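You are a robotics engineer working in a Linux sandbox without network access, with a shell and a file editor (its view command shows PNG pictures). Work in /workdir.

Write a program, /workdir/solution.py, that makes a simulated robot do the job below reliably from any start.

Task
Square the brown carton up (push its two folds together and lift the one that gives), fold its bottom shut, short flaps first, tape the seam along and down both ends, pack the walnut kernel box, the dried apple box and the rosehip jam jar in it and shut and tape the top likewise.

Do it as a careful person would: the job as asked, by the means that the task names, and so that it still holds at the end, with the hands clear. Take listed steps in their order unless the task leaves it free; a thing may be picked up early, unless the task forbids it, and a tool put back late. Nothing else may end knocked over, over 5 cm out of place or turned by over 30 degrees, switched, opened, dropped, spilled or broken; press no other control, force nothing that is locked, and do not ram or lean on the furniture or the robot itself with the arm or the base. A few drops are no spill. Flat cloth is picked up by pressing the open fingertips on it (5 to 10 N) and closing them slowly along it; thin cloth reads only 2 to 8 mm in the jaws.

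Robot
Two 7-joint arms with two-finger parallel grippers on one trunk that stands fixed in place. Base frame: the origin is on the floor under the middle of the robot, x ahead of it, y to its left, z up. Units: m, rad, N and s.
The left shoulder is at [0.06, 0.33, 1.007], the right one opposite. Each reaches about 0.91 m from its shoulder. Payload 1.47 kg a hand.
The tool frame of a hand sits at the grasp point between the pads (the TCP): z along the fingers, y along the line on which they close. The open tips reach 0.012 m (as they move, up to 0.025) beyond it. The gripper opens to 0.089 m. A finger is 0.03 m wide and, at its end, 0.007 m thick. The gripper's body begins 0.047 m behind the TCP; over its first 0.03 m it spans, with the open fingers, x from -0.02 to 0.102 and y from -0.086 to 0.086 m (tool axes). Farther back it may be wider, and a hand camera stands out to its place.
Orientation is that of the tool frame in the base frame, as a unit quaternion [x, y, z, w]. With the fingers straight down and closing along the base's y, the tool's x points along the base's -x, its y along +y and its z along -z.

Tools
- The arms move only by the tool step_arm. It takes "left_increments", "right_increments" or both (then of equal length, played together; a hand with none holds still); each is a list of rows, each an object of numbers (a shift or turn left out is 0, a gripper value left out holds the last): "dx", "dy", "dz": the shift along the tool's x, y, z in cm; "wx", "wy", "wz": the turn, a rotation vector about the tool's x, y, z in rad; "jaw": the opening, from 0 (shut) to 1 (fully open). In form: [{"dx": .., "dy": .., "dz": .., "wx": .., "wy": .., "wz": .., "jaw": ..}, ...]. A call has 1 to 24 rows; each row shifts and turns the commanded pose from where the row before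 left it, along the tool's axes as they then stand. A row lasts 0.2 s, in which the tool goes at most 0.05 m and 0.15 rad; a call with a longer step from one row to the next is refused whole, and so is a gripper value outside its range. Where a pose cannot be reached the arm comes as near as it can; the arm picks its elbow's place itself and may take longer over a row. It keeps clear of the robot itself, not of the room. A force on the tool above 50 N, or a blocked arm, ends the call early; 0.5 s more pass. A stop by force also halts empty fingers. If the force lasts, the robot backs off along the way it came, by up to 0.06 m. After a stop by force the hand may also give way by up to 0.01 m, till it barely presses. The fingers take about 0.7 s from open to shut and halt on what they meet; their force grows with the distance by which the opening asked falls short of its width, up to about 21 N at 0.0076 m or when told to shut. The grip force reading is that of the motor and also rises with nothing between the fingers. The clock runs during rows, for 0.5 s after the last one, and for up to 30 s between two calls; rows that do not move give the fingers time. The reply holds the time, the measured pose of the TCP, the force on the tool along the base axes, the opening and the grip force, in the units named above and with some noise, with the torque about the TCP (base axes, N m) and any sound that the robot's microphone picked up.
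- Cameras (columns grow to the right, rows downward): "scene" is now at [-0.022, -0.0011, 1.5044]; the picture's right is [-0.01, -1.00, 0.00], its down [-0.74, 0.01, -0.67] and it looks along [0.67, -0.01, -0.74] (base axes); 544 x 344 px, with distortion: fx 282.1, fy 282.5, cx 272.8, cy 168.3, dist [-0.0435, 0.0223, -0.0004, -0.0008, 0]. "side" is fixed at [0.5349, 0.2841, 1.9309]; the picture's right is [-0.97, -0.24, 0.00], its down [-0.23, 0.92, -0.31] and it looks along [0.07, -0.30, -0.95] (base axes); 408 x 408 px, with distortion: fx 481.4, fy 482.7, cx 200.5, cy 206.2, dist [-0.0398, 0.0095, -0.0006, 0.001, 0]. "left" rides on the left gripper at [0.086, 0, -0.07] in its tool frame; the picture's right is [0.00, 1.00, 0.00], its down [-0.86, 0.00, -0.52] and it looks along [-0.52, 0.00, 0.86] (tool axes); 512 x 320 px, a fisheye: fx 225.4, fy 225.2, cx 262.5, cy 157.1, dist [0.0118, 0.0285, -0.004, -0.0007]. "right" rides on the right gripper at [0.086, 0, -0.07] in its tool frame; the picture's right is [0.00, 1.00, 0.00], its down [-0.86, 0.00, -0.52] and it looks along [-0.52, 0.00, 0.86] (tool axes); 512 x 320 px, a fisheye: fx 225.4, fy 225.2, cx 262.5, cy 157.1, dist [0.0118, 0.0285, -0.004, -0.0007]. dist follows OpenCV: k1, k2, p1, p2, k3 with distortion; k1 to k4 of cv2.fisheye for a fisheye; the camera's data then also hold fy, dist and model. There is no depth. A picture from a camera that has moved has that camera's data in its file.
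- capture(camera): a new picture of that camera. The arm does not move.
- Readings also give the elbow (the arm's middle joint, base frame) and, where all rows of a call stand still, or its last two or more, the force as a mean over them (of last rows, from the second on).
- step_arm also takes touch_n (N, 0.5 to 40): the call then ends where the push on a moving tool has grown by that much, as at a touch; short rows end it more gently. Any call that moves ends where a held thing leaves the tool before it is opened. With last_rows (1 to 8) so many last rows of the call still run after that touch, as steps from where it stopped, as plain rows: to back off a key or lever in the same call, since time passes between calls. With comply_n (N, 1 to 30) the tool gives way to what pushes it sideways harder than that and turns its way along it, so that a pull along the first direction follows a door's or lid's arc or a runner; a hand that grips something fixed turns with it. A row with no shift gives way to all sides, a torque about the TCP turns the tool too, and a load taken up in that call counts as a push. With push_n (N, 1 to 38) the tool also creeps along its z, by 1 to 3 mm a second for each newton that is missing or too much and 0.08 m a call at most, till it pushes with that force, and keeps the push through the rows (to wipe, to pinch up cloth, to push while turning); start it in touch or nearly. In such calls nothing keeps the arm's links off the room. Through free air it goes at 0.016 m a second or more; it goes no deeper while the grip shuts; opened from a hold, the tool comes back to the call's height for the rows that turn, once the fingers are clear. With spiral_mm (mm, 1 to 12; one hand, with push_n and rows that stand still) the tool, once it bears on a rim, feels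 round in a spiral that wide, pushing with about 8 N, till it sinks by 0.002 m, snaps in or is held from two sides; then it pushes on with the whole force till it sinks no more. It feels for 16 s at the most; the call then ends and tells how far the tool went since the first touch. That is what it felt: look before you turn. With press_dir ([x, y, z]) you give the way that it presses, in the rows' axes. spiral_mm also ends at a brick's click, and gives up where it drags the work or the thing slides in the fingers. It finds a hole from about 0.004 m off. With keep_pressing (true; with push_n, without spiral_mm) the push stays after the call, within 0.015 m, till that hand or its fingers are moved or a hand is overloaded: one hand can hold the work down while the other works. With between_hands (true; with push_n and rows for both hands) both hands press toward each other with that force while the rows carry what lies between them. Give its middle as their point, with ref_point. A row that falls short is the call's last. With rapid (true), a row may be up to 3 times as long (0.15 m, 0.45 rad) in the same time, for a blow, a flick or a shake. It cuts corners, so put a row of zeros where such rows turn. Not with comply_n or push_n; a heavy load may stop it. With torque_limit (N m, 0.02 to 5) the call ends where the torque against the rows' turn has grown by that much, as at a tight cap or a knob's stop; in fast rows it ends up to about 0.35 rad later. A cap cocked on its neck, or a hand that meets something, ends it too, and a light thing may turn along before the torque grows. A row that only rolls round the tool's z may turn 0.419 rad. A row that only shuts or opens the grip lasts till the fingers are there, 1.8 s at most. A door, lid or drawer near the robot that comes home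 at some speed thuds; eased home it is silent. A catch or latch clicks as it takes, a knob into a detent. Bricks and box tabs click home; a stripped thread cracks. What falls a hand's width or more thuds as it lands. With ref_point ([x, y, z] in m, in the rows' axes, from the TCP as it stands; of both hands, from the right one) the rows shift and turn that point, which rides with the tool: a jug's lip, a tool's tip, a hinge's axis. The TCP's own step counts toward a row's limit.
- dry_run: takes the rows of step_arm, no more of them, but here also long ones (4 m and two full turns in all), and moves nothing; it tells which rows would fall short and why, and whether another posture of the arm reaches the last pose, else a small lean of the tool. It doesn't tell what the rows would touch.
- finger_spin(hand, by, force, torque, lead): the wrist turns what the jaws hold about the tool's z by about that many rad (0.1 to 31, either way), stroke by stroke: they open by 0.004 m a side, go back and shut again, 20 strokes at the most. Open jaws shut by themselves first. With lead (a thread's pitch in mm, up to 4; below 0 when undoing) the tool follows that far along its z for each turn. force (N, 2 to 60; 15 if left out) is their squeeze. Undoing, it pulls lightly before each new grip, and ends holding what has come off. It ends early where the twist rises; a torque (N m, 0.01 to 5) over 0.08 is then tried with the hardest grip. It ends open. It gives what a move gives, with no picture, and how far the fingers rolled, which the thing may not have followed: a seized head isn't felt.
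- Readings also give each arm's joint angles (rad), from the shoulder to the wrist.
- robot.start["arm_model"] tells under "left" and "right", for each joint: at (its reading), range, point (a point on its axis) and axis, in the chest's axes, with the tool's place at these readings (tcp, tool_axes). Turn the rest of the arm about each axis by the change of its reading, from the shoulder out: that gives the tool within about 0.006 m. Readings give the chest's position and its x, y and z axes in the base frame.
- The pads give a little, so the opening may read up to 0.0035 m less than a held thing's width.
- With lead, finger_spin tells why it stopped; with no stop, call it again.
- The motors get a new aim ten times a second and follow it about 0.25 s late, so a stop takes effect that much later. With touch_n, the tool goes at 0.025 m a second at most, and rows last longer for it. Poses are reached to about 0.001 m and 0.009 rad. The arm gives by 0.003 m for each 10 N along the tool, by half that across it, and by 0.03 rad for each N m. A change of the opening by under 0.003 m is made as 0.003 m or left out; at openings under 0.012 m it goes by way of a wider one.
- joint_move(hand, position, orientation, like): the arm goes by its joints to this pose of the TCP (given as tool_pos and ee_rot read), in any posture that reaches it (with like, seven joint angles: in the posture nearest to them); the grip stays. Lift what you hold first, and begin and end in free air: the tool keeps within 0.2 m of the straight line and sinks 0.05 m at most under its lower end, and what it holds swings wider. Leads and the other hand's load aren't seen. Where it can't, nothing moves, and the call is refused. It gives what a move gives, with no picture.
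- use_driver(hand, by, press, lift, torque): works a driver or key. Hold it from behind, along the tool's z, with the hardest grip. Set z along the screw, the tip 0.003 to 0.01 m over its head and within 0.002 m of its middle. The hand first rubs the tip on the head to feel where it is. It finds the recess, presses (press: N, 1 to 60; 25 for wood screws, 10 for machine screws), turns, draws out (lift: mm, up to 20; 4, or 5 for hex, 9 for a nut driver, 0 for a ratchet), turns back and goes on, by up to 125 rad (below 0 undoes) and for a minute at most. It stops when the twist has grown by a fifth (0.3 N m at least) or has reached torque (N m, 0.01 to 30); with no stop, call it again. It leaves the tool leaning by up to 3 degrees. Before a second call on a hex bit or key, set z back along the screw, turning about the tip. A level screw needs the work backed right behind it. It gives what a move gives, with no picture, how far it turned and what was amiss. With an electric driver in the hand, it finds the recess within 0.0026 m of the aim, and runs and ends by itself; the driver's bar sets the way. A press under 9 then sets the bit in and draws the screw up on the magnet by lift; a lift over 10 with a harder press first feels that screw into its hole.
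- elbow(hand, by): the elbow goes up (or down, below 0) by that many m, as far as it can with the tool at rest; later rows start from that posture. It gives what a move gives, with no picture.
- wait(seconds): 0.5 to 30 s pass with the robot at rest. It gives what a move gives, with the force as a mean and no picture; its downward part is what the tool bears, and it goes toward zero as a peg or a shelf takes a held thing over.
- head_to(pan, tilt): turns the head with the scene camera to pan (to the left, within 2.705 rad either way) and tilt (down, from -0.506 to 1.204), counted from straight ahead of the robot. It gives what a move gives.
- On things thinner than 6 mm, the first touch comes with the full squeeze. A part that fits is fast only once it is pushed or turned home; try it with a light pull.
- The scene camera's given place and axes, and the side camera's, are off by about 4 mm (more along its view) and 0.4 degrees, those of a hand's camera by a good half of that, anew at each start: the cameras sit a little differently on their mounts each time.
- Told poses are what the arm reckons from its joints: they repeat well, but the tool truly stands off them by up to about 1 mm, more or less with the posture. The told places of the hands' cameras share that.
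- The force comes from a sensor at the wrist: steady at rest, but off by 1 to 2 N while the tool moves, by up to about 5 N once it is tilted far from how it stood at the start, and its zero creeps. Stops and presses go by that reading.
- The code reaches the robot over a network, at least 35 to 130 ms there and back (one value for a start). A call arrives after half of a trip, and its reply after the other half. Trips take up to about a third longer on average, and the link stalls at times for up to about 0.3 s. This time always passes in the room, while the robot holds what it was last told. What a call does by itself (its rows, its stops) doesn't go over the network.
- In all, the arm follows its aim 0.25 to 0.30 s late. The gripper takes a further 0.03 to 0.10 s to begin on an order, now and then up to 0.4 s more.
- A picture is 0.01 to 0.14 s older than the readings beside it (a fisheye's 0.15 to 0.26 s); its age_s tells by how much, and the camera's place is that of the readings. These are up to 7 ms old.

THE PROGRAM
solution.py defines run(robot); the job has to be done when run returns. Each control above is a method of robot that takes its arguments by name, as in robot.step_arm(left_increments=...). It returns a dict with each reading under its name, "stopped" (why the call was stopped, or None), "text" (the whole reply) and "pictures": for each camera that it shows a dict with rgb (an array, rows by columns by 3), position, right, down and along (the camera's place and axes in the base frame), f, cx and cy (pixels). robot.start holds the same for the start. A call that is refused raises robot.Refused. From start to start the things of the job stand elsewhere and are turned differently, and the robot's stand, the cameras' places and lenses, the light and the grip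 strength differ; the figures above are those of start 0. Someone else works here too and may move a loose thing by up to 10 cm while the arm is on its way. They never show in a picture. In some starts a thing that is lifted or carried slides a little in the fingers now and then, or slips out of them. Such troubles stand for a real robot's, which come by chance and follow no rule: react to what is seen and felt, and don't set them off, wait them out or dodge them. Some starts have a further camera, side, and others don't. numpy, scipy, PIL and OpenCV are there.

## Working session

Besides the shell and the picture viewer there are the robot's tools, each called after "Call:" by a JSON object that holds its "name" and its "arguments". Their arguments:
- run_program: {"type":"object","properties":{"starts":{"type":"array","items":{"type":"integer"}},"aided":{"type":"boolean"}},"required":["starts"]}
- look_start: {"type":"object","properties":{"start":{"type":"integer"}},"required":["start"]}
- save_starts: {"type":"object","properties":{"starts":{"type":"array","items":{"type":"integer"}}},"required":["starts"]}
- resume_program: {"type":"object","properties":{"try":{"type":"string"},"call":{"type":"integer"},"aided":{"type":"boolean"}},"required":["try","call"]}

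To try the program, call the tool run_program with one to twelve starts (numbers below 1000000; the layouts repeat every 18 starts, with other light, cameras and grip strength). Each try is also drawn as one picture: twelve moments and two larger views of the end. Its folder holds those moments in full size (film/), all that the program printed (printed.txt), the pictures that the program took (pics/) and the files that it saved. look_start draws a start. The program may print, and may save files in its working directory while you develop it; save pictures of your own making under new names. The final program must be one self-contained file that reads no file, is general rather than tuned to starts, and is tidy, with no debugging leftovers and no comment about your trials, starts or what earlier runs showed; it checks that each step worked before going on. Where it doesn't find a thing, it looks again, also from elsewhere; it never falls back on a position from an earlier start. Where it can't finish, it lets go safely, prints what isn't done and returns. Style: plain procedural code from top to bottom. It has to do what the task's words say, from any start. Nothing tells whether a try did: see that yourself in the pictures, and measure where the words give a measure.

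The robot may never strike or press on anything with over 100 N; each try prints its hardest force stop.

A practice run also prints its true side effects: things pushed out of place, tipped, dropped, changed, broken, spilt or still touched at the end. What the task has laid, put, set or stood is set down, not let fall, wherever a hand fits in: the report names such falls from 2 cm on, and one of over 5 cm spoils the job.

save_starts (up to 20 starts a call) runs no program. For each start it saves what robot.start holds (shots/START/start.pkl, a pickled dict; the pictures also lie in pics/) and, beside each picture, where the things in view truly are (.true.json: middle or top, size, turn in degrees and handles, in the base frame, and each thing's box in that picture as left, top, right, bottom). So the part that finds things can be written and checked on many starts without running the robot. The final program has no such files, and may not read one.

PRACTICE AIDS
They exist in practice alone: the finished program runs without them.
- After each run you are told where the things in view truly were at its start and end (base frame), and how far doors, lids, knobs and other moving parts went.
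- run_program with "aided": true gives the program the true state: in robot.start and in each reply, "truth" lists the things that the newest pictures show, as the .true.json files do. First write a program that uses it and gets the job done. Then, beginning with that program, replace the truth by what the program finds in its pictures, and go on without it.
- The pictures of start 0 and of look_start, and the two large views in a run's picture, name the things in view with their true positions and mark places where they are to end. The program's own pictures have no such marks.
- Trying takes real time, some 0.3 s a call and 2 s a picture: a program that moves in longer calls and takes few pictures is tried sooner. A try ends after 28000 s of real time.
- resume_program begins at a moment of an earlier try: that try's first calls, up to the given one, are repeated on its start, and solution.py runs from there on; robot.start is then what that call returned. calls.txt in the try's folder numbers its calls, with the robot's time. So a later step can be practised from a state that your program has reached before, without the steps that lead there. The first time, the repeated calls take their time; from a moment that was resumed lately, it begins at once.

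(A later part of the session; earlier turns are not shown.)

Call:
{"name": "run_program", "arguments": {"starts": [105,106,107,108,109,110,111,112,113,114]}}

```text
start 105: the program ran to its end; ended at 1277 s after 670 calls; force stops 0; side effects: none; picture: runs/125_start105/film.png
truly, at the start (base frame, m): brown carton middle [0.625, -0.196, 0.742], turned -79.0 degrees; walnut kernel box middle [0.769, 0.103, 0.769], turned -26.0 degrees; brown carton inside top [0.584, -0.204, 0.813], turned -79.0 degrees; dried apple box middle [0.728, 0.017, 0.767], turned -20.0 degrees; rosehip jam jar middle [0.808, 0.186, 0.781], turned -15.0 degrees; brown carton left bottom flap middle [0.541, -0.182, 0.748], turned to 0.0 degrees (shut 90.0, open 0.0); brown carton front bottom flap middle [0.543, -0.212, 0.742], turned to 0.0 degrees (shut 90.0, open 0.0); brown carton back bottom flap middle [0.57, -0.35, 0.751], turned to 0.0 degrees (shut 90.0, open 0.0); brown carton left wall middle [0.619, -0.167, 0.748], turned to 2.0 degrees (shut 90.0, open 0.0); brown carton back wall middle [0.652, -0.334, 0.751], turned to 178.0 degrees (shut 90.0, open 0.0); brown carton left top flap middle [0.698, -0.151, 0.748], turned to 0.0 degrees (shut 90.0, open 0.0); brown carton front top flap middle [0.707, -0.18, 0.742], turned to 0.0 degrees (shut 90.0, open 0.0)
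truly, at the end (base frame, m): brown carton middle [0.651, -0.118, 0.79], turned -34.0 degrees; walnut kernel box middle [0.675, -0.219, 0.767], turned -122.0 degrees; brown carton inside top [0.611, -0.178, 0.748], turned -34.0 degrees; dried apple box middle [0.556, -0.144, 0.765], turned -124.0 degrees; rosehip jam jar middle [0.622, -0.178, 0.777], turned -115.0 degrees; brown carton front top flap middle [0.631, -0.148, 0.838], turned to 90.0 degrees (shut 90.0, open 0.0); brown carton right top flap middle [0.667, -0.217, 0.834], turned to 89.7 degrees (shut 90.0, open 0.0); brown carton left top flap middle [0.558, -0.142, 0.834], turned to 89.7 degrees (shut 90.0, open 0.0); brown carton back top flap middle [0.595, -0.211, 0.838], turned to 89.7 degrees (shut 90.0, open 0.0); brown carton right wall middle [0.697, -0.236, 0.79], turned to 88.1 degrees (shut 90.0, open 0.0); brown carton left wall middle [0.528, -0.123, 0.79], turned to 88.1 degrees (shut 90.0, open 0.0); brown carton back wall middle [0.575, -0.24, 0.79], turned to 91.9 degrees (shut 90.0, open 0.0); brown carton left bottom flap middle [0.558, -0.142, 0.745], turned to 89.7 degrees (shut 90.0, open 0.0); brown carton front bottom flap middle [0.631, -0.148, 0.742], turned to 90.0 degrees (shut 90.0, open 0.0); brown carton back bottom flap middle [0.595, -0.211, 0.742], turned to 90.0 degrees (shut 90.0, open 0.0); blue tape gun middle [0.695, -0.527, 0.769], turned 15.0 degrees
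truly, parts that move: brown carton left bottom flap turns from 90 (shut) to 0 (open) degrees: 0 at the start, 0 to 118.7 on the way, 89.7 at the end; brown carton front bottom flap turns from 90 (shut) to 0 (open) degrees: 0 at the start, -1.4 to 90.3 on the way, 90 at the end; brown carton back bottom flap turns from 90 (shut) to 0 (open) degrees: 0 at the start, -1.6 to 90.3 on the way, 90 at the end; brown carton left wall turns from 90 (shut) to 0 (open) degrees: 2 at the start, 2 to 135 on the way, 88.1 at the end; brown carton back wall turns from 90 (shut) to 0 (open) degrees: 178 at the start, 45 to 178 on the way, 91.9 at the end; brown carton left top flap turns from 90 (shut) to 0 (open) degrees: 0 at the start, -1.4 to 116.8 on the way, 89.7 at the end; brown carton front top flap turns from 90 (shut) to 0 (open) degrees: 0 at the start, -0.9 to 90.3 on the way, 90 at the end; brown carton back top flap turns from 90 (shut) to 0 (open) degrees: 0 at the start, -107.6 to 90.3 on the way, 89.7 at the end
Taping again, because the tape has a gap.
Taping again, because the tape has a gap.
Taping again, because the tape has a gap.
Stopping, because the tape does not lie along the seam and down both ends. Not done: taping the top.

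start 106: the program ran to its end; ended at 999 s after 507 calls; force stops 0; side effects: none; picture: runs/125_start106/film.png
truly, at the start (base frame, m): brown carton middle [0.628, -0.192, 0.742], turned -84.0 degrees; walnut kernel box middle [0.773, 0.086, 0.769], turned 13.0 degrees; brown carton inside top [0.586, -0.197, 0.813], turned -84.0 degrees; dried apple box middle [0.796, -0.006, 0.767], turned 19.0 degrees; rosehip jam jar middle [0.752, 0.176, 0.781], turned 23.0 degrees; brown carton left bottom flap middle [0.545, -0.171, 0.748], turned to 0.0 degrees (shut 90.0, open 0.0); brown carton front bottom flap middle [0.544, -0.202, 0.742], turned to 0.0 degrees (shut 90.0, open 0.0); brown carton back bottom flap middle [0.56, -0.341, 0.751], turned to 0.0 degrees (shut 90.0, open 0.0); brown carton left wall middle [0.624, -0.162, 0.748], turned to 2.0 degrees (shut 90.0, open 0.0); brown carton back wall middle [0.643, -0.331, 0.751], turned to 178.0 degrees (shut 90.0, open 0.0); brown carton left top flap middle [0.704, -0.153, 0.748], turned to 0.0 degrees (shut 90.0, open 0.0); brown carton front top flap middle [0.711, -0.183, 0.742], turned to 0.0 degrees (shut 90.0, open 0.0)
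truly, at the end (base frame, m): brown carton middle [0.647, -0.141, 0.79], turned -37.0 degrees; walnut kernel box middle [0.666, -0.242, 0.767], turned -125.0 degrees; brown carton inside top [0.604, -0.198, 0.748], turned -37.0 degrees; dried apple box middle [0.547, -0.157, 0.765], turned -125.0 degrees; rosehip jam jar middle [0.608, -0.205, 0.775], turned -55.0 degrees; brown carton right top flap middle [0.658, -0.241, 0.834], turned to 90.0 degrees (shut 90.0, open 0.0); brown carton back top flap middle [0.586, -0.23, 0.838], turned to 90.1 degrees (shut 90.0, open 0.0); brown carton front top flap middle [0.626, -0.169, 0.838], turned to 90.3 degrees (shut 90.0, open 0.0); brown carton right wall middle [0.687, -0.261, 0.79], turned to 87.7 degrees (shut 90.0, open 0.0); brown carton left top flap middle [0.554, -0.158, 0.834], turned to 90.0 degrees (shut 90.0, open 0.0); brown carton back wall middle [0.564, -0.258, 0.79], turned to 92.3 degrees (shut 90.0, open 0.0); brown carton left wall middle [0.525, -0.138, 0.79], turned to 87.7 degrees (shut 90.0, open 0.0); brown carton back bottom flap middle [0.586, -0.23, 0.742], turned to 89.9 degrees (shut 90.0, open 0.0); brown carton front bottom flap middle [0.626, -0.169, 0.742], turned to 89.9 degrees (shut 90.0, open 0.0); brown carton left bottom flap middle [0.554, -0.158, 0.745], turned to 89.7 degrees (shut 90.0, open 0.0)
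truly, parts that move: brown carton left bottom flap turns from 90 (shut) to 0 (open) degrees: 0 at the start, 0 to 119.4 on the way, 89.7 at the end; brown carton front bottom flap turns from 90 (shut) to 0 (open) degrees: 0 at the start, -1.5 to 90.3 on the way, 89.9 at the end; brown carton back bottom flap turns from 90 (shut) to 0 (open) degrees: 0 at the start, -1.5 to 90.4 on the way, 89.9 at the end; brown carton left wall turns from 90 (shut) to 0 (open) degrees: 2 at the start, 2 to 135 on the way, 87.7 at the end; brown carton back wall turns from 90 (shut) to 0 (open) degrees: 178 at the start, 45 to 178 on the way, 92.3 at the end; brown carton left top flap turns from 90 (shut) to 0 (open) degrees: 0 at the start, -1 to 118.8 on the way, 90 at the end; brown carton front top flap turns from 90 (shut) to 0 (open) degrees: 0 at the start, -0.5 to 90.3 on the way, 90.3 at the end; brown carton back top flap turns from 90 (shut) to 0 (open) degrees: 0 at the start, -107.8 to 90.4 on the way, 90.1 at the end
Trying again, because the rosehip jam jar slipped from the fingers.
The carton is packed and taped.

start 107: the program ran to its end; ended at 899 s after 480 calls; force stops 0; side effects: none; picture: runs/125_start107/film.png
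truly, at the start (base frame, m): brown carton middle [0.663, -0.15, 0.742], turned -84.0 degrees; walnut kernel box middle [0.704, 0.094, 0.769], turned 114.0 degrees; brown carton inside top [0.621, -0.154, 0.813], turned -84.0 degrees; dried apple box middle [0.791, 0.132, 0.767], turned 119.0 degrees; rosehip jam jar middle [0.62, 0.057, 0.781], turned 124.0 degrees; brown carton front bottom flap middle [0.58, -0.158, 0.742], turned to 0.0 degrees (shut 90.0, open 0.0); brown carton back bottom flap middle [0.593, -0.297, 0.751], turned to 0.0 degrees (shut 90.0, open 0.0); brown carton left bottom flap middle [0.581, -0.127, 0.748], turned to 0.0 degrees (shut 90.0, open 0.0); brown carton left wall middle [0.66, -0.12, 0.748], turned to 2.0 degrees (shut 90.0, open 0.0); brown carton back wall middle [0.677, -0.289, 0.751], turned to 178.0 degrees (shut 90.0, open 0.0)
truly, at the end (base frame, m): brown carton middle [0.646, -0.141, 0.79], turned -37.0 degrees; walnut kernel box middle [0.66, -0.25, 0.767], turned -125.0 degrees; brown carton inside top [0.603, -0.198, 0.748], turned -37.0 degrees; dried apple box middle [0.547, -0.16, 0.765], turned 53.0 degrees; rosehip jam jar middle [0.608, -0.204, 0.777], turned 158.0 degrees; brown carton right top flap middle [0.657, -0.241, 0.834], turned to 90.0 degrees (shut 90.0, open 0.0); brown carton back top flap middle [0.585, -0.23, 0.838], turned to 90.2 degrees (shut 90.0, open 0.0); brown carton front top flap middle [0.625, -0.17, 0.838], turned to 90.3 degrees (shut 90.0, open 0.0); brown carton right wall middle [0.686, -0.261, 0.79], turned to 87.9 degrees (shut 90.0, open 0.0); brown carton left top flap middle [0.553, -0.159, 0.834], turned to 90.0 degrees (shut 90.0, open 0.0); brown carton back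 wall middle [0.564, -0.259, 0.79], turned to 92.1 degrees (shut 90.0, open 0.0); brown carton left wall middle [0.524, -0.139, 0.79], turned to 87.9 degrees (shut 90.0, open 0.0); brown carton back bottom flap middle [0.585, -0.23, 0.742], turned to 90.0 degrees (shut 90.0, open 0.0); brown carton front bottom flap middle [0.625, -0.17, 0.742], turned to 90.0 degrees (shut 90.0, open 0.0); brown carton left bottom flap middle [0.553, -0.159, 0.745], turned to 89.7 degrees (shut 90.0, open 0.0); blue tape gun middle [0.705, -0.533, 0.769], turned 17.0 degrees
truly, parts that move: brown carton front bottom flap turns from 90 (shut) to 0 (open) degrees: 0 at the start, -1.5 to 90.3 on the way, 90 at the end; brown carton back bottom flap turns from 90 (shut) to 0 (open) degrees: 0 at the start, -1.6 to 90.3 on the way, 90 at the end; brown carton left bottom flap turns from 90 (shut) to 0 (open) degrees: 0 at the start, 0 to 119.8 on the way, 89.7 at the end; brown carton left wall turns from 90 (shut) to 0 (open) degrees: 2 at the start, 2 to 135 on the way, 87.9 at the end; brown carton back wall turns from 90 (shut) to 0 (open) degrees: 178 at the start, 45 to 178 on the way, 92.1 at the end; brown carton back top flap turns from 90 (shut) to 0 (open) degrees: 0 at the start, -107.8 to 90.3 on the way, 90.2 at the end; brown carton front top flap turns from 90 (shut) to 0 (open) degrees: 0 at the start, -0.4 to 90.3 on the way, 90.3 at the end; brown carton left top flap turns from 90 (shut) to 0 (open) degrees: 0 at the start, -2.9 to 118.2 on the way, 90 at the end
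The carton is packed and taped.

start 108: the program ran to its end; ended at 933 s after 480 calls; force stops 0; side effects: none; picture: runs/125_start108/film.png
truly, at the start (base frame, m): brown carton middle [0.674, -0.18, 0.742], turned -90.0 degrees; walnut kernel box middle [0.626, 0.177, 0.769], turned -15.0 degrees; brown carton inside top [0.632, -0.18, 0.813], turned -90.0 degrees; dried apple box middle [0.601, 0.085, 0.767], turned -10.0 degrees; rosehip jam jar middle [0.65, 0.266, 0.781], turned -5.0 degrees; brown carton left bottom flap middle [0.595, -0.15, 0.748], turned to 0.0 degrees (shut 90.0, open 0.0); brown carton front bottom flap middle [0.591, -0.18, 0.742], turned to 0.0 degrees (shut 90.0, open 0.0); brown carton back bottom flap middle [0.591, -0.32, 0.751], turned to 0.0 degrees (shut 90.0, open 0.0); brown carton left wall middle [0.674, -0.15, 0.748], turned to 2.0 degrees (shut 90.0, open 0.0); brown carton back wall middle [0.674, -0.32, 0.751], turned to 178.0 degrees (shut 90.0, open 0.0)
truly, at the end (base frame, m): brown carton middle [0.647, -0.144, 0.79], turned -38.0 degrees; walnut kernel box middle [0.662, -0.249, 0.767], turned -125.0 degrees; brown carton inside top [0.603, -0.201, 0.748], turned -38.0 degrees; dried apple box middle [0.546, -0.164, 0.765], turned -127.0 degrees; rosehip jam jar middle [0.609, -0.207, 0.777], turned -171.0 degrees; brown carton right top flap middle [0.657, -0.244, 0.834], turned to 90.0 degrees (shut 90.0, open 0.0); brown carton back top flap middle [0.585, -0.233, 0.838], turned to 90.2 degrees (shut 90.0, open 0.0); brown carton front top flap middle [0.625, -0.173, 0.838], turned to 90.3 degrees (shut 90.0, open 0.0); brown carton right wall middle [0.685, -0.265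, 0.79], turned to 87.8 degrees (shut 90.0, open 0.0); brown carton left top flap middle [0.553, -0.162, 0.834], turned to 90.0 degrees (shut 90.0, open 0.0); brown carton back wall middle [0.563, -0.261, 0.79], turned to 92.2 degrees (shut 90.0, open 0.0); brown carton left wall middle [0.524, -0.141, 0.79], turned to 87.8 degrees (shut 90.0, open 0.0); brown carton back bottom flap middle [0.585, -0.233, 0.742], turned to 90.0 degrees (shut 90.0, open 0.0); brown carton front bottom flap middle [0.625, -0.173, 0.742], turned to 90.0 degrees (shut 90.0, open 0.0); brown carton left bottom flap middle [0.553, -0.162, 0.745], turned to 89.7 degrees (shut 90.0, open 0.0); blue tape gun middle [0.729, -0.513, 0.769], turned -1.0 degrees
truly, parts that move: brown carton left bottom flap turns from 90 (shut) to 0 (open) degrees: 0 at the start, 0 to 118.2 on the way, 89.7 at the end; brown carton front bottom flap turns from 90 (shut) to 0 (open) degrees: 0 at the start, -1.4 to 90.3 on the way, 90 at the end; brown carton back bottom flap turns from 90 (shut) to 0 (open) degrees: 0 at the start, -1.5 to 90.3 on the way, 90 at the end; brown carton left wall turns from 90 (shut) to 0 (open) degrees: 2 at the start, 2 to 135 on the way, 87.8 at the end; brown carton back wall turns from 90 (shut) to 0 (open) degrees: 178 at the start, 45 to 178 on the way, 92.2 at the end; brown carton back top flap turns from 90 (shut) to 0 (open) degrees: 0 at the start, -107.6 to 90.3 on the way, 90.2 at the end; brown carton front top flap turns from 90 (shut) to 0 (open) degrees: 0 at the start, -0.5 to 90.3 on the way, 90.3 at the end; brown carton left top flap turns from 90 (shut) to 0 (open) degrees: 0 at the start, -1.4 to 116.9 on the way, 90 at the end
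The carton is packed and taped.

start 109: the program ran to its end; ended at 896 s after 476 calls; force stops 0; side effects: none; picture: runs/125_start109/film.png
truly, at the start (base frame, m): brown carton middle [0.655, -0.252, 0.742], turned -67.0 degrees; walnut kernel box middle [0.689, 0.058, 0.769], turned 137.0 degrees; brown carton inside top [0.616, -0.268, 0.813], turned -67.0 degrees; dried apple box middle [0.754, 0.128, 0.767], turned 142.0 degrees; rosehip jam jar middle [0.626, -0.009, 0.781], turned 147.0 degrees; brown carton left bottom flap middle [0.569, -0.255, 0.748], turned to 0.0 degrees (shut 90.0, open 0.0); brown carton front bottom flap middle [0.577, -0.284, 0.742], turned to 0.0 degrees (shut 90.0, open 0.0); brown carton back bottom flap middle [0.632, -0.413, 0.751], turned to 0.0 degrees (shut 90.0, open 0.0); brown carton left wall middle [0.643, -0.224, 0.748], turned to 2.0 degrees (shut 90.0, open 0.0); brown carton back wall middle [0.709, -0.381, 0.751], turned to 178.0 degrees (shut 90.0, open 0.0); produce board middle [0.691, 0.06, 0.744], turned 137.0 degrees
truly, at the end (base frame, m): brown carton middle [0.646, -0.143, 0.79], turned -37.0 degrees; walnut kernel box middle [0.662, -0.248, 0.767], turned 55.0 degrees; brown carton inside top [0.603, -0.2, 0.748], turned -37.0 degrees; dried apple box middle [0.55, -0.163, 0.765], turned 53.0 degrees; rosehip jam jar middle [0.61, -0.208, 0.777], turned 7.0 degrees; brown carton right top flap middle [0.656, -0.243, 0.834], turned to 90.0 degrees (shut 90.0, open 0.0); brown carton back top flap middle [0.585, -0.232, 0.838], turned to 90.1 degrees (shut 90.0, open 0.0); brown carton front top flap middle [0.625, -0.172, 0.838], turned to 90.3 degrees (shut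 90.0, open 0.0); brown carton right wall middle [0.685, -0.264, 0.79], turned to 87.8 degrees (shut 90.0, open 0.0); brown carton left top flap middle [0.553, -0.161, 0.834], turned to 90.0 degrees (shut 90.0, open 0.0); brown carton back wall middle [0.563, -0.26, 0.79], turned to 92.2 degrees (shut 90.0, open 0.0); brown carton left wall middle [0.524, -0.14, 0.79], turned to 87.8 degrees (shut 90.0, open 0.0); brown carton back bottom flap middle [0.585, -0.232, 0.742], turned to 90.0 degrees (shut 90.0, open 0.0); brown carton front bottom flap middle [0.625, -0.172, 0.742], turned to 90.0 degrees (shut 90.0, open 0.0); brown carton left bottom flap middle [0.553, -0.161, 0.745], turned to 89.7 degrees (shut 90.0, open 0.0); carton leaflet middle [1.018, -0.232, 0.873], turned -84.0 degrees
truly, parts that move: brown carton left bottom flap turns from 90 (shut) to 0 (open) degrees: 0 at the start, 0 to 119.4 on the way, 89.7 at the end; brown carton front bottom flap turns from 90 (shut) to 0 (open) degrees: 0 at the start, -1.5 to 90.3 on the way, 90 at the end; brown carton back bottom flap turns from 90 (shut) to 0 (open) degrees: 0 at the start, -1.7 to 90.3 on the way, 90 at the end; brown carton left wall turns from 90 (shut) to 0 (open) degrees: 2 at the start, 2 to 135 on the way, 87.8 at the end; brown carton back wall turns from 90 (shut) to 0 (open) degrees: 178 at the start, 45 to 178 on the way, 92.2 at the end; brown carton back top flap turns from 90 (shut) to 0 (open) degrees: 0 at the start, -107.9 to 90.3 on the way, 90.1 at the end; brown carton front top flap turns from 90 (shut) to 0 (open) degrees: 0 at the start, -0.5 to 90.3 on the way, 90.3 at the end; brown carton left top flap turns from 90 (shut) to 0 (open) degrees: 0 at the start, -1.2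 to 116.7 on the way, 90 at the end
The carton is packed and taped.

start 110: the program ran to its end; ended at 180 s after 114 calls; force stops 0; side effects: none; picture: runs/125_start110/film.png
truly, at the start (base frame, m): walnut kernel box middle [0.598, 0.237, 0.769], turned 0.0 degrees; brown carton inside top [0.632, -0.13, 0.813], turned -90.0 degrees; dried apple box middle [0.598, 0.142, 0.767], turned 5.0 degrees; rosehip jam jar middle [0.598, 0.329, 0.781], turned 10.0 degrees; produce board middle [0.598, 0.234, 0.744], turned 0.0 degrees; brown carton front bottom flap middle [0.591, -0.13, 0.742], turned to 0.0 degrees (shut 90.0, open 0.0); brown carton left bottom flap middle [0.595, -0.1, 0.748], turned to 0.0 degrees (shut 90.0, open 0.0); brown carton back bottom flap middle [0.591, -0.27, 0.751], turned to 0.0 degrees (shut 90.0, open 0.0); brown carton left wall middle [0.674, -0.1, 0.748], turned to 2.0 degrees (shut 90.0, open 0.0); brown carton back wall middle [0.674, -0.27, 0.751], turned to 178.0 degrees (shut 90.0, open 0.0); brown carton left top flap middle [0.754, -0.1, 0.748], turned to 0.0 degrees (shut 90.0, open 0.0); brown carton front top flap middle [0.758, -0.13, 0.742], turned to 0.0 degrees (shut 90.0, open 0.0); brown carton back top flap middle [0.758, -0.27, 0.751], turned to 0.0 degrees (shut 90.0, open 0.0)
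truly, at the end (base frame, m): brown carton middle [0.676, -0.132, 0.742], turned -91.0 degrees; walnut kernel box middle [0.598, 0.237, 0.769], turned 0.0 degrees; brown carton inside top [0.634, -0.132, 0.813], turned -91.0 degrees; dried apple box middle [0.598, 0.142, 0.767], turned 5.0 degrees; rosehip jam jar middle [0.598, 0.329, 0.781], turned 10.0 degrees; blue tape gun middle [0.719, -0.46, 0.769], turned 0.0 degrees; brown carton left wall middle [0.676, -0.102, 0.748], turned to 2.0 degrees (shut 90.0, open 0.0); brown carton left bottom flap middle [0.596, -0.101, 0.748], turned to 0.0 degrees (shut 90.0, open 0.0); brown carton back wall middle [0.675, -0.272, 0.751], turned to 178.0 degrees (shut 90.0, open 0.0); brown carton back bottom flap middle [0.591, -0.271, 0.751], turned to 0.0 degrees (shut 90.0, open 0.0); brown carton left top flap middle [0.756, -0.103, 0.748], turned to 0.0 degrees (shut 90.0, open 0.0); brown carton front bottom flap middle [0.592, -0.131, 0.742], turned to 0.0 degrees (shut 90.0, open 0.0); brown carton back top flap middle [0.758, -0.273, 0.751], turned to 0.0 degrees (shut 90.0, open 0.0); brown carton front top flap middle [0.76, -0.133, 0.742], turned to 0.0 degrees (shut 90.0, open 0.0); produce board middle [0.598, 0.234, 0.744], turned 0.0 degrees
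truly, parts that move: brown carton front bottom flap turns from 90 (shut) to 0 (open) degrees: 0 at the start, 0 to 0 on the way, 0 at the end; brown carton left bottom flap turns from 90 (shut) to 0 (open) degrees: 0 at the start, 0 to 0 on the way, 0 at the end; brown carton back bottom flap turns from 90 (shut) to 0 (open) degrees: 0 at the start, 0 to 0 on the way, 0 at the end; brown carton left wall turns from 90 (shut) to 0 (open) degrees: 2 at the start, 2 to 2 on the way, 2 at the end; brown carton back wall turns from 90 (shut) to 0 (open) degrees: 178 at the start, 178 to 178 on the way, 178 at the end; brown carton left top flap turns from 90 (shut) to 0 (open) degrees: 0 at the start, 0 to 0 on the way, 0 at the end; brown carton front top flap turns from 90 (shut) to 0 (open) degrees: 0 at the start, 0 to 0 on the way, 0 at the end; brown carton back top flap turns from 90 (shut) to 0 (open) degrees: 0 at the start, 0 to 0 on the way, 0 at the end
Trying again, because the left fingertips did not get down beside the fold.
Trying again, because the left fingertips did not get down beside the fold.
Trying again, because the left fingertips did not get down beside the fold.
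Trying again, because the left fingertips did not get down beside the fold.
Trying again, because the left fingertips did not get down beside the fold.
Stopping, because the left fingertips did not get down beside the fold. Not done: squaring the carton, standing it bottom up, shutting the bottom, taping the bottom, turning the carton over, packing the goods, shutting the top, taping the top.

start 111: the program ran to its end; ended at 190 s after 116 calls; force stops 0; side effects: none; picture: runs/125_start111/film.png
truly, at the start (base frame, m): brown carton middle [0.642, -0.224, 0.742], turned -78.0 degrees; walnut kernel box middle [0.756, 0.144, 0.769], turned -5.0 degrees; brown carton inside top [0.601, -0.232, 0.813], turned -78.0 degrees; dried apple box middle [0.747, 0.05, 0.767], turned 1.0 degrees; rosehip jam jar middle [0.764, 0.236, 0.781], turned 5.0 degrees; brown carton back bottom flap middle [0.588, -0.378, 0.751], turned to 0.0 degrees (shut 90.0, open 0.0); brown carton front bottom flap middle [0.56, -0.241, 0.742], turned to 0.0 degrees (shut 90.0, open 0.0); brown carton left bottom flap middle [0.558, -0.21, 0.748], turned to 0.0 degrees (shut 90.0, open 0.0); brown carton back wall middle [0.67, -0.361, 0.751], turned to 178.0 degrees (shut 90.0, open 0.0); brown carton left wall middle [0.636, -0.194, 0.748], turned to 2.0 degrees (shut 90.0, open 0.0); brown carton back top flap middle [0.752, -0.344, 0.751], turned to 0.0 degrees (shut 90.0, open 0.0); brown carton left top flap middle [0.714, -0.178, 0.748], turned to 0.0 degrees (shut 90.0, open 0.0); brown carton front top flap middle [0.724, -0.207, 0.742], turned to 0.0 degrees (shut 90.0, open 0.0); blue tape gun middle [0.722, -0.545, 0.769], turned 18.0 degrees
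truly, at the end (base frame, m): brown carton middle [0.643, -0.226, 0.742], turned -79.0 degrees; walnut kernel box middle [0.756, 0.144, 0.769], turned -5.0 degrees; brown carton inside top [0.602, -0.235, 0.813], turned -79.0 degrees; dried apple box middle [0.747, 0.05, 0.767], turned 1.0 degrees; rosehip jam jar middle [0.764, 0.236, 0.781], turned 5.0 degrees; blue tape gun middle [0.722, -0.545, 0.769], turned 18.0 degrees; brown carton left wall middle [0.637, -0.197, 0.748], turned to 2.0 degrees (shut 90.0, open 0.0); brown carton left bottom flap middle [0.559, -0.212, 0.748], turned to 0.0 degrees (shut 90.0, open 0.0); brown carton back wall middle [0.671, -0.364, 0.751], turned to 178.0 degrees (shut 90.0, open 0.0); brown carton back bottom flap middle [0.588, -0.38, 0.751], turned to 0.0 degrees (shut 90.0, open 0.0); brown carton left top flap middle [0.716, -0.181, 0.748], turned to 0.0 degrees (shut 90.0, open 0.0); brown carton front bottom flap middle [0.561, -0.243, 0.742], turned to 0.0 degrees (shut 90.0, open 0.0); brown carton back top flap middle [0.753, -0.347, 0.751], turned to 0.0 degrees (shut 90.0, open 0.0); brown carton front top flap middle [0.726, -0.21, 0.742], turned to 0.0 degrees (shut 90.0, open 0.0)
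truly, parts that move: brown carton back bottom flap turns from 90 (shut) to 0 (open) degrees: 0 at the start, 0 to 0 on the way, 0 at the end; brown carton front bottom flap turns from 90 (shut) to 0 (open) degrees: 0 at the start, 0 to 0 on the way, 0 at the end; brown carton left bottom flap turns from 90 (shut) to 0 (open) degrees: 0 at the start, 0 to 0 on the way, 0 at the end; brown carton back wall turns from 90 (shut) to 0 (open) degrees: 178 at the start, 178 to 178 on the way, 178 at the end; brown carton left wall turns from 90 (shut) to 0 (open) degrees: 2 at the start, 2 to 2 on the way, 2 at the end; brown carton back top flap turns from 90 (shut) to 0 (open) degrees: 0 at the start, 0 to 0 on the way, 0 at the end; brown carton left top flap turns from 90 (shut) to 0 (open) degrees: 0 at the start, 0 to 0 on the way, 0 at the end; brown carton front top flap turns from 90 (shut) to 0 (open) degrees: 0 at the start, 0 to 0 on the way, 0 at the end
Trying again, because the left fingertips did not get down beside the fold.
Trying again, because the left fingertips did not get down beside the fold.
Trying again, because the left fingertips did not get down beside the fold.
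Trying again, because the left fingertips did not get down beside the fold.
Trying again, because the left fingertips did not get down beside the fold.
Stopping, because the left fingertips did not get down beside the fold. Not done: squaring the carton, standing it bottom up, shutting the bottom, taping the bottom, turning the carton over, packing the goods, shutting the top, taping the top.

start 112: the program ran to its end; ended at 938 s after 480 calls; force stops 0; side effects: none; picture: runs/125_start112/film.png
truly, at the start (base frame, m): brown carton middle [0.643, -0.194, 0.742], turned -84.0 degrees; walnut kernel box middle [0.707, 0.196, 0.769], turned 2.0 degrees; brown carton inside top [0.601, -0.198, 0.813], turned -84.0 degrees; dried apple box middle [0.71, 0.101, 0.767], turned 7.0 degrees; rosehip jam jar middle [0.704, 0.288, 0.781], turned 12.0 degrees; brown carton front bottom flap middle [0.56, -0.203, 0.742], turned to 0.0 degrees (shut 90.0, open 0.0); brown carton left bottom flap middle [0.56, -0.172, 0.748], turned to 0.0 degrees (shut 90.0, open 0.0); brown carton back bottom flap middle [0.574, -0.342, 0.751], turned to 0.0 degrees (shut 90.0, open 0.0); brown carton left wall middle [0.64, -0.164, 0.748], turned to 2.0 degrees (shut 90.0, open 0.0); brown carton back wall middle [0.657, -0.333, 0.751], turned to 178.0 degrees (shut 90.0, open 0.0); brown carton left top flap middle [0.719, -0.156, 0.748], turned to 0.0 degrees (shut 90.0, open 0.0); brown carton front top flap middle [0.726, -0.185, 0.742], turned to 0.0 degrees (shut 90.0, open 0.0); brown carton back top flap middle [0.741, -0.325, 0.751], turned to 0.0 degrees (shut 90.0, open 0.0)
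truly, at the end (base frame, m): brown carton middle [0.649, -0.141, 0.79], turned -37.0 degrees; walnut kernel box middle [0.664, -0.247, 0.767], turned -125.0 degrees; brown carton inside top [0.605, -0.198, 0.748], turned -37.0 degrees; dried apple box middle [0.546, -0.161, 0.765], turned -125.0 degrees; rosehip jam jar middle [0.608, -0.203, 0.775], turned -158.0 degrees; brown carton right top flap middle [0.659, -0.241, 0.834], turned to 90.0 degrees (shut 90.0, open 0.0); brown carton back top flap middle [0.587, -0.23, 0.838], turned to 90.2 degrees (shut 90.0, open 0.0); brown carton front top flap middle [0.627, -0.17, 0.838], turned to 90.3 degrees (shut 90.0, open 0.0); brown carton right wall middle [0.688, -0.262, 0.79], turned to 87.9 degrees (shut 90.0, open 0.0); brown carton left top flap middle [0.555, -0.159, 0.834], turned to 90.0 degrees (shut 90.0, open 0.0); brown carton back wall middle [0.565, -0.258, 0.79], turned to 92.1 degrees (shut 90.0, open 0.0); brown carton left wall middle [0.526, -0.138, 0.79], turned to 87.9 degrees (shut 90.0, open 0.0); brown carton back bottom flap middle [0.587, -0.23, 0.742], turned to 90.0 degrees (shut 90.0, open 0.0); brown carton front bottom flap middle [0.627, -0.17, 0.742], turned to 90.0 degrees (shut 90.0, open 0.0); brown carton left bottom flap middle [0.555, -0.159, 0.745], turned to 89.7 degrees (shut 90.0, open 0.0); blue tape gun middle [0.722, -0.521, 0.769], turned 0.0 degrees
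truly, parts that move: brown carton front bottom flap turns from 90 (shut) to 0 (open) degrees: 0 at the start, -1.4 to 90.3 on the way, 90 at the end; brown carton left bottom flap turns from 90 (shut) to 0 (open) degrees: 0 at the start, 0 to 119.4 on the way, 89.7 at the end; brown carton back bottom flap turns from 90 (shut) to 0 (open) degrees: 0 at the start, -1.5 to 90.4 on the way, 90 at the end; brown carton left wall turns from 90 (shut) to 0 (open) degrees: 2 at the start, 2 to 135 on the way, 87.9 at the end; brown carton back wall turns from 90 (shut) to 0 (open) degrees: 178 at the start, 45 to 178 on the way, 92.1 at the end; brown carton left top flap turns from 90 (shut) to 0 (open) degrees: 0 at the start, -1.4 to 117.2 on the way, 90 at the end; brown carton front top flap turns from 90 (shut) to 0 (open) degrees: 0 at the start, -0.8 to 90.3 on the way, 90.3 at the end; brown carton back top flap turns from 90 (shut) to 0 (open) degrees: 0 at the start, -107.7 to 90.4 on the way, 90.2 at the end
The carton is packed and taped.

start 113: the program ran to its end; ended at 891 s after 482 calls; force stops 0; side effects: none; picture: runs/125_start113/film.png
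truly, at the start (base frame, m): brown carton middle [0.674, -0.13, 0.742], turned -90.0 degrees; walnut kernel box middle [0.732, 0.186, 0.769], turned -136.0 degrees; brown carton inside top [0.632, -0.13, 0.813], turned -90.0 degrees; dried apple box middle [0.666, 0.253, 0.767], turned -130.0 degrees; rosehip jam jar middle [0.797, 0.12, 0.781], turned -126.0 degrees; brown carton back bottom flap middle [0.591, -0.27, 0.751], turned to 0.0 degrees (shut 90.0, open 0.0); brown carton front bottom flap middle [0.591, -0.13, 0.742], turned to 0.0 degrees (shut 90.0, open 0.0); brown carton left bottom flap middle [0.595, -0.1, 0.748], turned to 0.0 degrees (shut 90.0, open 0.0); brown carton back wall middle [0.674, -0.27, 0.751], turned to 178.0 degrees (shut 90.0, open 0.0); brown carton left wall middle [0.674, -0.1, 0.748], turned to 2.0 degrees (shut 90.0, open 0.0)
truly, at the end (base frame, m): brown carton middle [0.647, -0.141, 0.79], turned -37.0 degrees; walnut kernel box middle [0.66, -0.25, 0.767], turned 55.0 degrees; brown carton inside top [0.604, -0.198, 0.748], turned -37.0 degrees; dried apple box middle [0.547, -0.16, 0.765], turned 53.0 degrees; rosehip jam jar middle [0.612, -0.191, 0.775], turned 174.0 degrees; brown carton right top flap middle [0.658, -0.241, 0.834], turned to 90.0 degrees (shut 90.0, open 0.0); brown carton back top flap middle [0.586, -0.23, 0.838], turned to 90.1 degrees (shut 90.0, open 0.0); brown carton front top flap middle [0.626, -0.169, 0.838], turned to 90.3 degrees (shut 90.0, open 0.0); brown carton right wall middle [0.687, -0.261, 0.79], turned to 87.7 degrees (shut 90.0, open 0.0); brown carton left top flap middle [0.554, -0.159, 0.834], turned to 90.0 degrees (shut 90.0, open 0.0); brown carton back wall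 middle [0.565, -0.258, 0.79], turned to 92.3 degrees (shut 90.0, open 0.0); brown carton left wall middle [0.525, -0.138, 0.79], turned to 87.7 degrees (shut 90.0, open 0.0); brown carton back bottom flap middle [0.586, -0.23, 0.742], turned to 90.0 degrees (shut 90.0, open 0.0); brown carton front bottom flap middle [0.626, -0.169, 0.742], turned to 90.0 degrees (shut 90.0, open 0.0); blue tape gun middle [0.721, -0.464, 0.769], turned -1.0 degrees; brown carton left bottom flap middle [0.554, -0.159, 0.745], turned to 89.7 degrees (shut 90.0, open 0.0)
truly, parts that move: brown carton back bottom flap turns from 90 (shut) to 0 (open) degrees: 0 at the start, -1.5 to 90.3 on the way, 90 at the end; brown carton front bottom flap turns from 90 (shut) to 0 (open) degrees: 0 at the start, -1.5 to 90.3 on the way, 90 at the end; brown carton left bottom flap turns from 90 (shut) to 0 (open) degrees: 0 at the start, 0 to 119.4 on the way, 89.7 at the end; brown carton back wall turns from 90 (shut) to 0 (open) degrees: 178 at the start, 45 to 178 on the way, 92.3 at the end; brown carton left wall turns from 90 (shut) to 0 (open) degrees: 2 at the start, 2 to 135 on the way, 87.7 at the end; brown carton back top flap turns from 90 (shut) to 0 (open) degrees: 0 at the start, -107.9 to 90.4 on the way, 90.1 at the end; brown carton front top flap turns from 90 (shut) to 0 (open) degrees: 0 at the start, -0.6 to 90.3 on the way, 90.3 at the end; brown carton left top flap turns from 90 (shut) to 0 (open) degrees: 0 at the start, -1.4 to 116.9 on the way, 90 at the end
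The carton is packed and taped.

start 114: the program ran to its end; ended at 885 s after 472 calls; force stops 0; side effects: none; picture: runs/125_start114/film.png
truly, at the start (base frame, m): brown carton middle [0.668, -0.169, 0.742], turned -85.0 degrees; walnut kernel box middle [0.72, 0.138, 0.769], turned 174.0 degrees; brown carton inside top [0.626, -0.172, 0.813], turned -85.0 degrees; dried apple box middle [0.73, 0.233, 0.767], turned 180.0 degrees; rosehip jam jar middle [0.71, 0.047, 0.781], turned -176.0 degrees; brown carton left bottom flap middle [0.586, -0.145, 0.748], turned to 0.0 degrees (shut 90.0, open 0.0); brown carton front bottom flap middle [0.584, -0.175, 0.742], turned to 0.0 degrees (shut 90.0, open 0.0); brown carton back bottom flap middle [0.596, -0.315, 0.751], turned to 0.0 degrees (shut 90.0, open 0.0); brown carton left wall middle [0.666, -0.139, 0.748], turned to 2.0 degrees (shut 90.0, open 0.0); brown carton back wall middle [0.679, -0.308, 0.751], turned to 178.0 degrees (shut 90.0, open 0.0)
truly, at the end (base frame, m): brown carton middle [0.653, -0.146, 0.79], turned -37.0 degrees; walnut kernel box middle [0.67, -0.25, 0.767], turned 55.0 degrees; brown carton inside top [0.61, -0.203, 0.748], turned -37.0 degrees; dried apple box middle [0.55, -0.167, 0.765], turned 55.0 degrees; rosehip jam jar middle [0.612, -0.2, 0.775], turned 132.0 degrees; brown carton right top flap middle [0.663, -0.246, 0.834], turned to 90.0 degrees (shut 90.0, open 0.0); brown carton back top flap middle [0.592, -0.235, 0.838], turned to 90.2 degrees (shut 90.0, open 0.0); brown carton front top flap middle [0.631, -0.175, 0.838], turned to 90.3 degrees (shut 90.0, open 0.0); brown carton right wall middle [0.693, -0.267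, 0.79], turned to 87.8 degrees (shut 90.0, open 0.0); brown carton left top flap middle [0.56, -0.164, 0.834], turned to 90.0 degrees (shut 90.0, open 0.0); brown carton back wall middle [0.57, -0.264, 0.79], turned to 92.2 degrees (shut 90.0, open 0.0); brown carton left wall middle [0.531, -0.143, 0.79], turned to 87.8 degrees (shut 90.0, open 0.0); brown carton back bottom flap middle [0.592, -0.235, 0.742], turned to 90.0 degrees (shut 90.0, open 0.0); brown carton front bottom flap middle [0.631, -0.175, 0.742], turned to 90.0 degrees (shut 90.0, open 0.0); brown carton left bottom flap middle [0.56, -0.164, 0.745], turned to 89.7 degrees (shut 90.0, open 0.0); blue tape gun middle [0.702, -0.498, 0.769], turned 2.0 degrees
truly, parts that move: brown carton left bottom flap turns from 90 (shut) to 0 (open) degrees: 0 at the start, 0 to 119.5 on the way, 89.7 at the end; brown carton front bottom flap turns from 90 (shut) to 0 (open) degrees: 0 at the start, -1.4 to 90.3 on the way, 90 at the end; brown carton back bottom flap turns from 90 (shut) to 0 (open) degrees: 0 at the start, -1.7 to 90.3 on the way, 90 at the end; brown carton left wall turns from 90 (shut) to 0 (open) degrees: 2 at the start, 2 to 135 on the way, 87.8 at the end; brown carton back wall turns from 90 (shut) to 0 (open) degrees: 178 at the start, 45 to 178 on the way, 92.2 at the end; brown carton back top flap turns from 90 (shut) to 0 (open) degrees: 0 at the start, -107.6 to 90.3 on the way, 90.2 at the end; brown carton front top flap turns from 90 (shut) to 0 (open) degrees: 0 at the start, -0.6 to 90.3 on the way, 90.3 at the end; brown carton left top flap turns from 90 (shut) to 0 (open) degrees: 0 at the start, -5 to 117 on the way, 90 at the end
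The carton is packed and taped.
```

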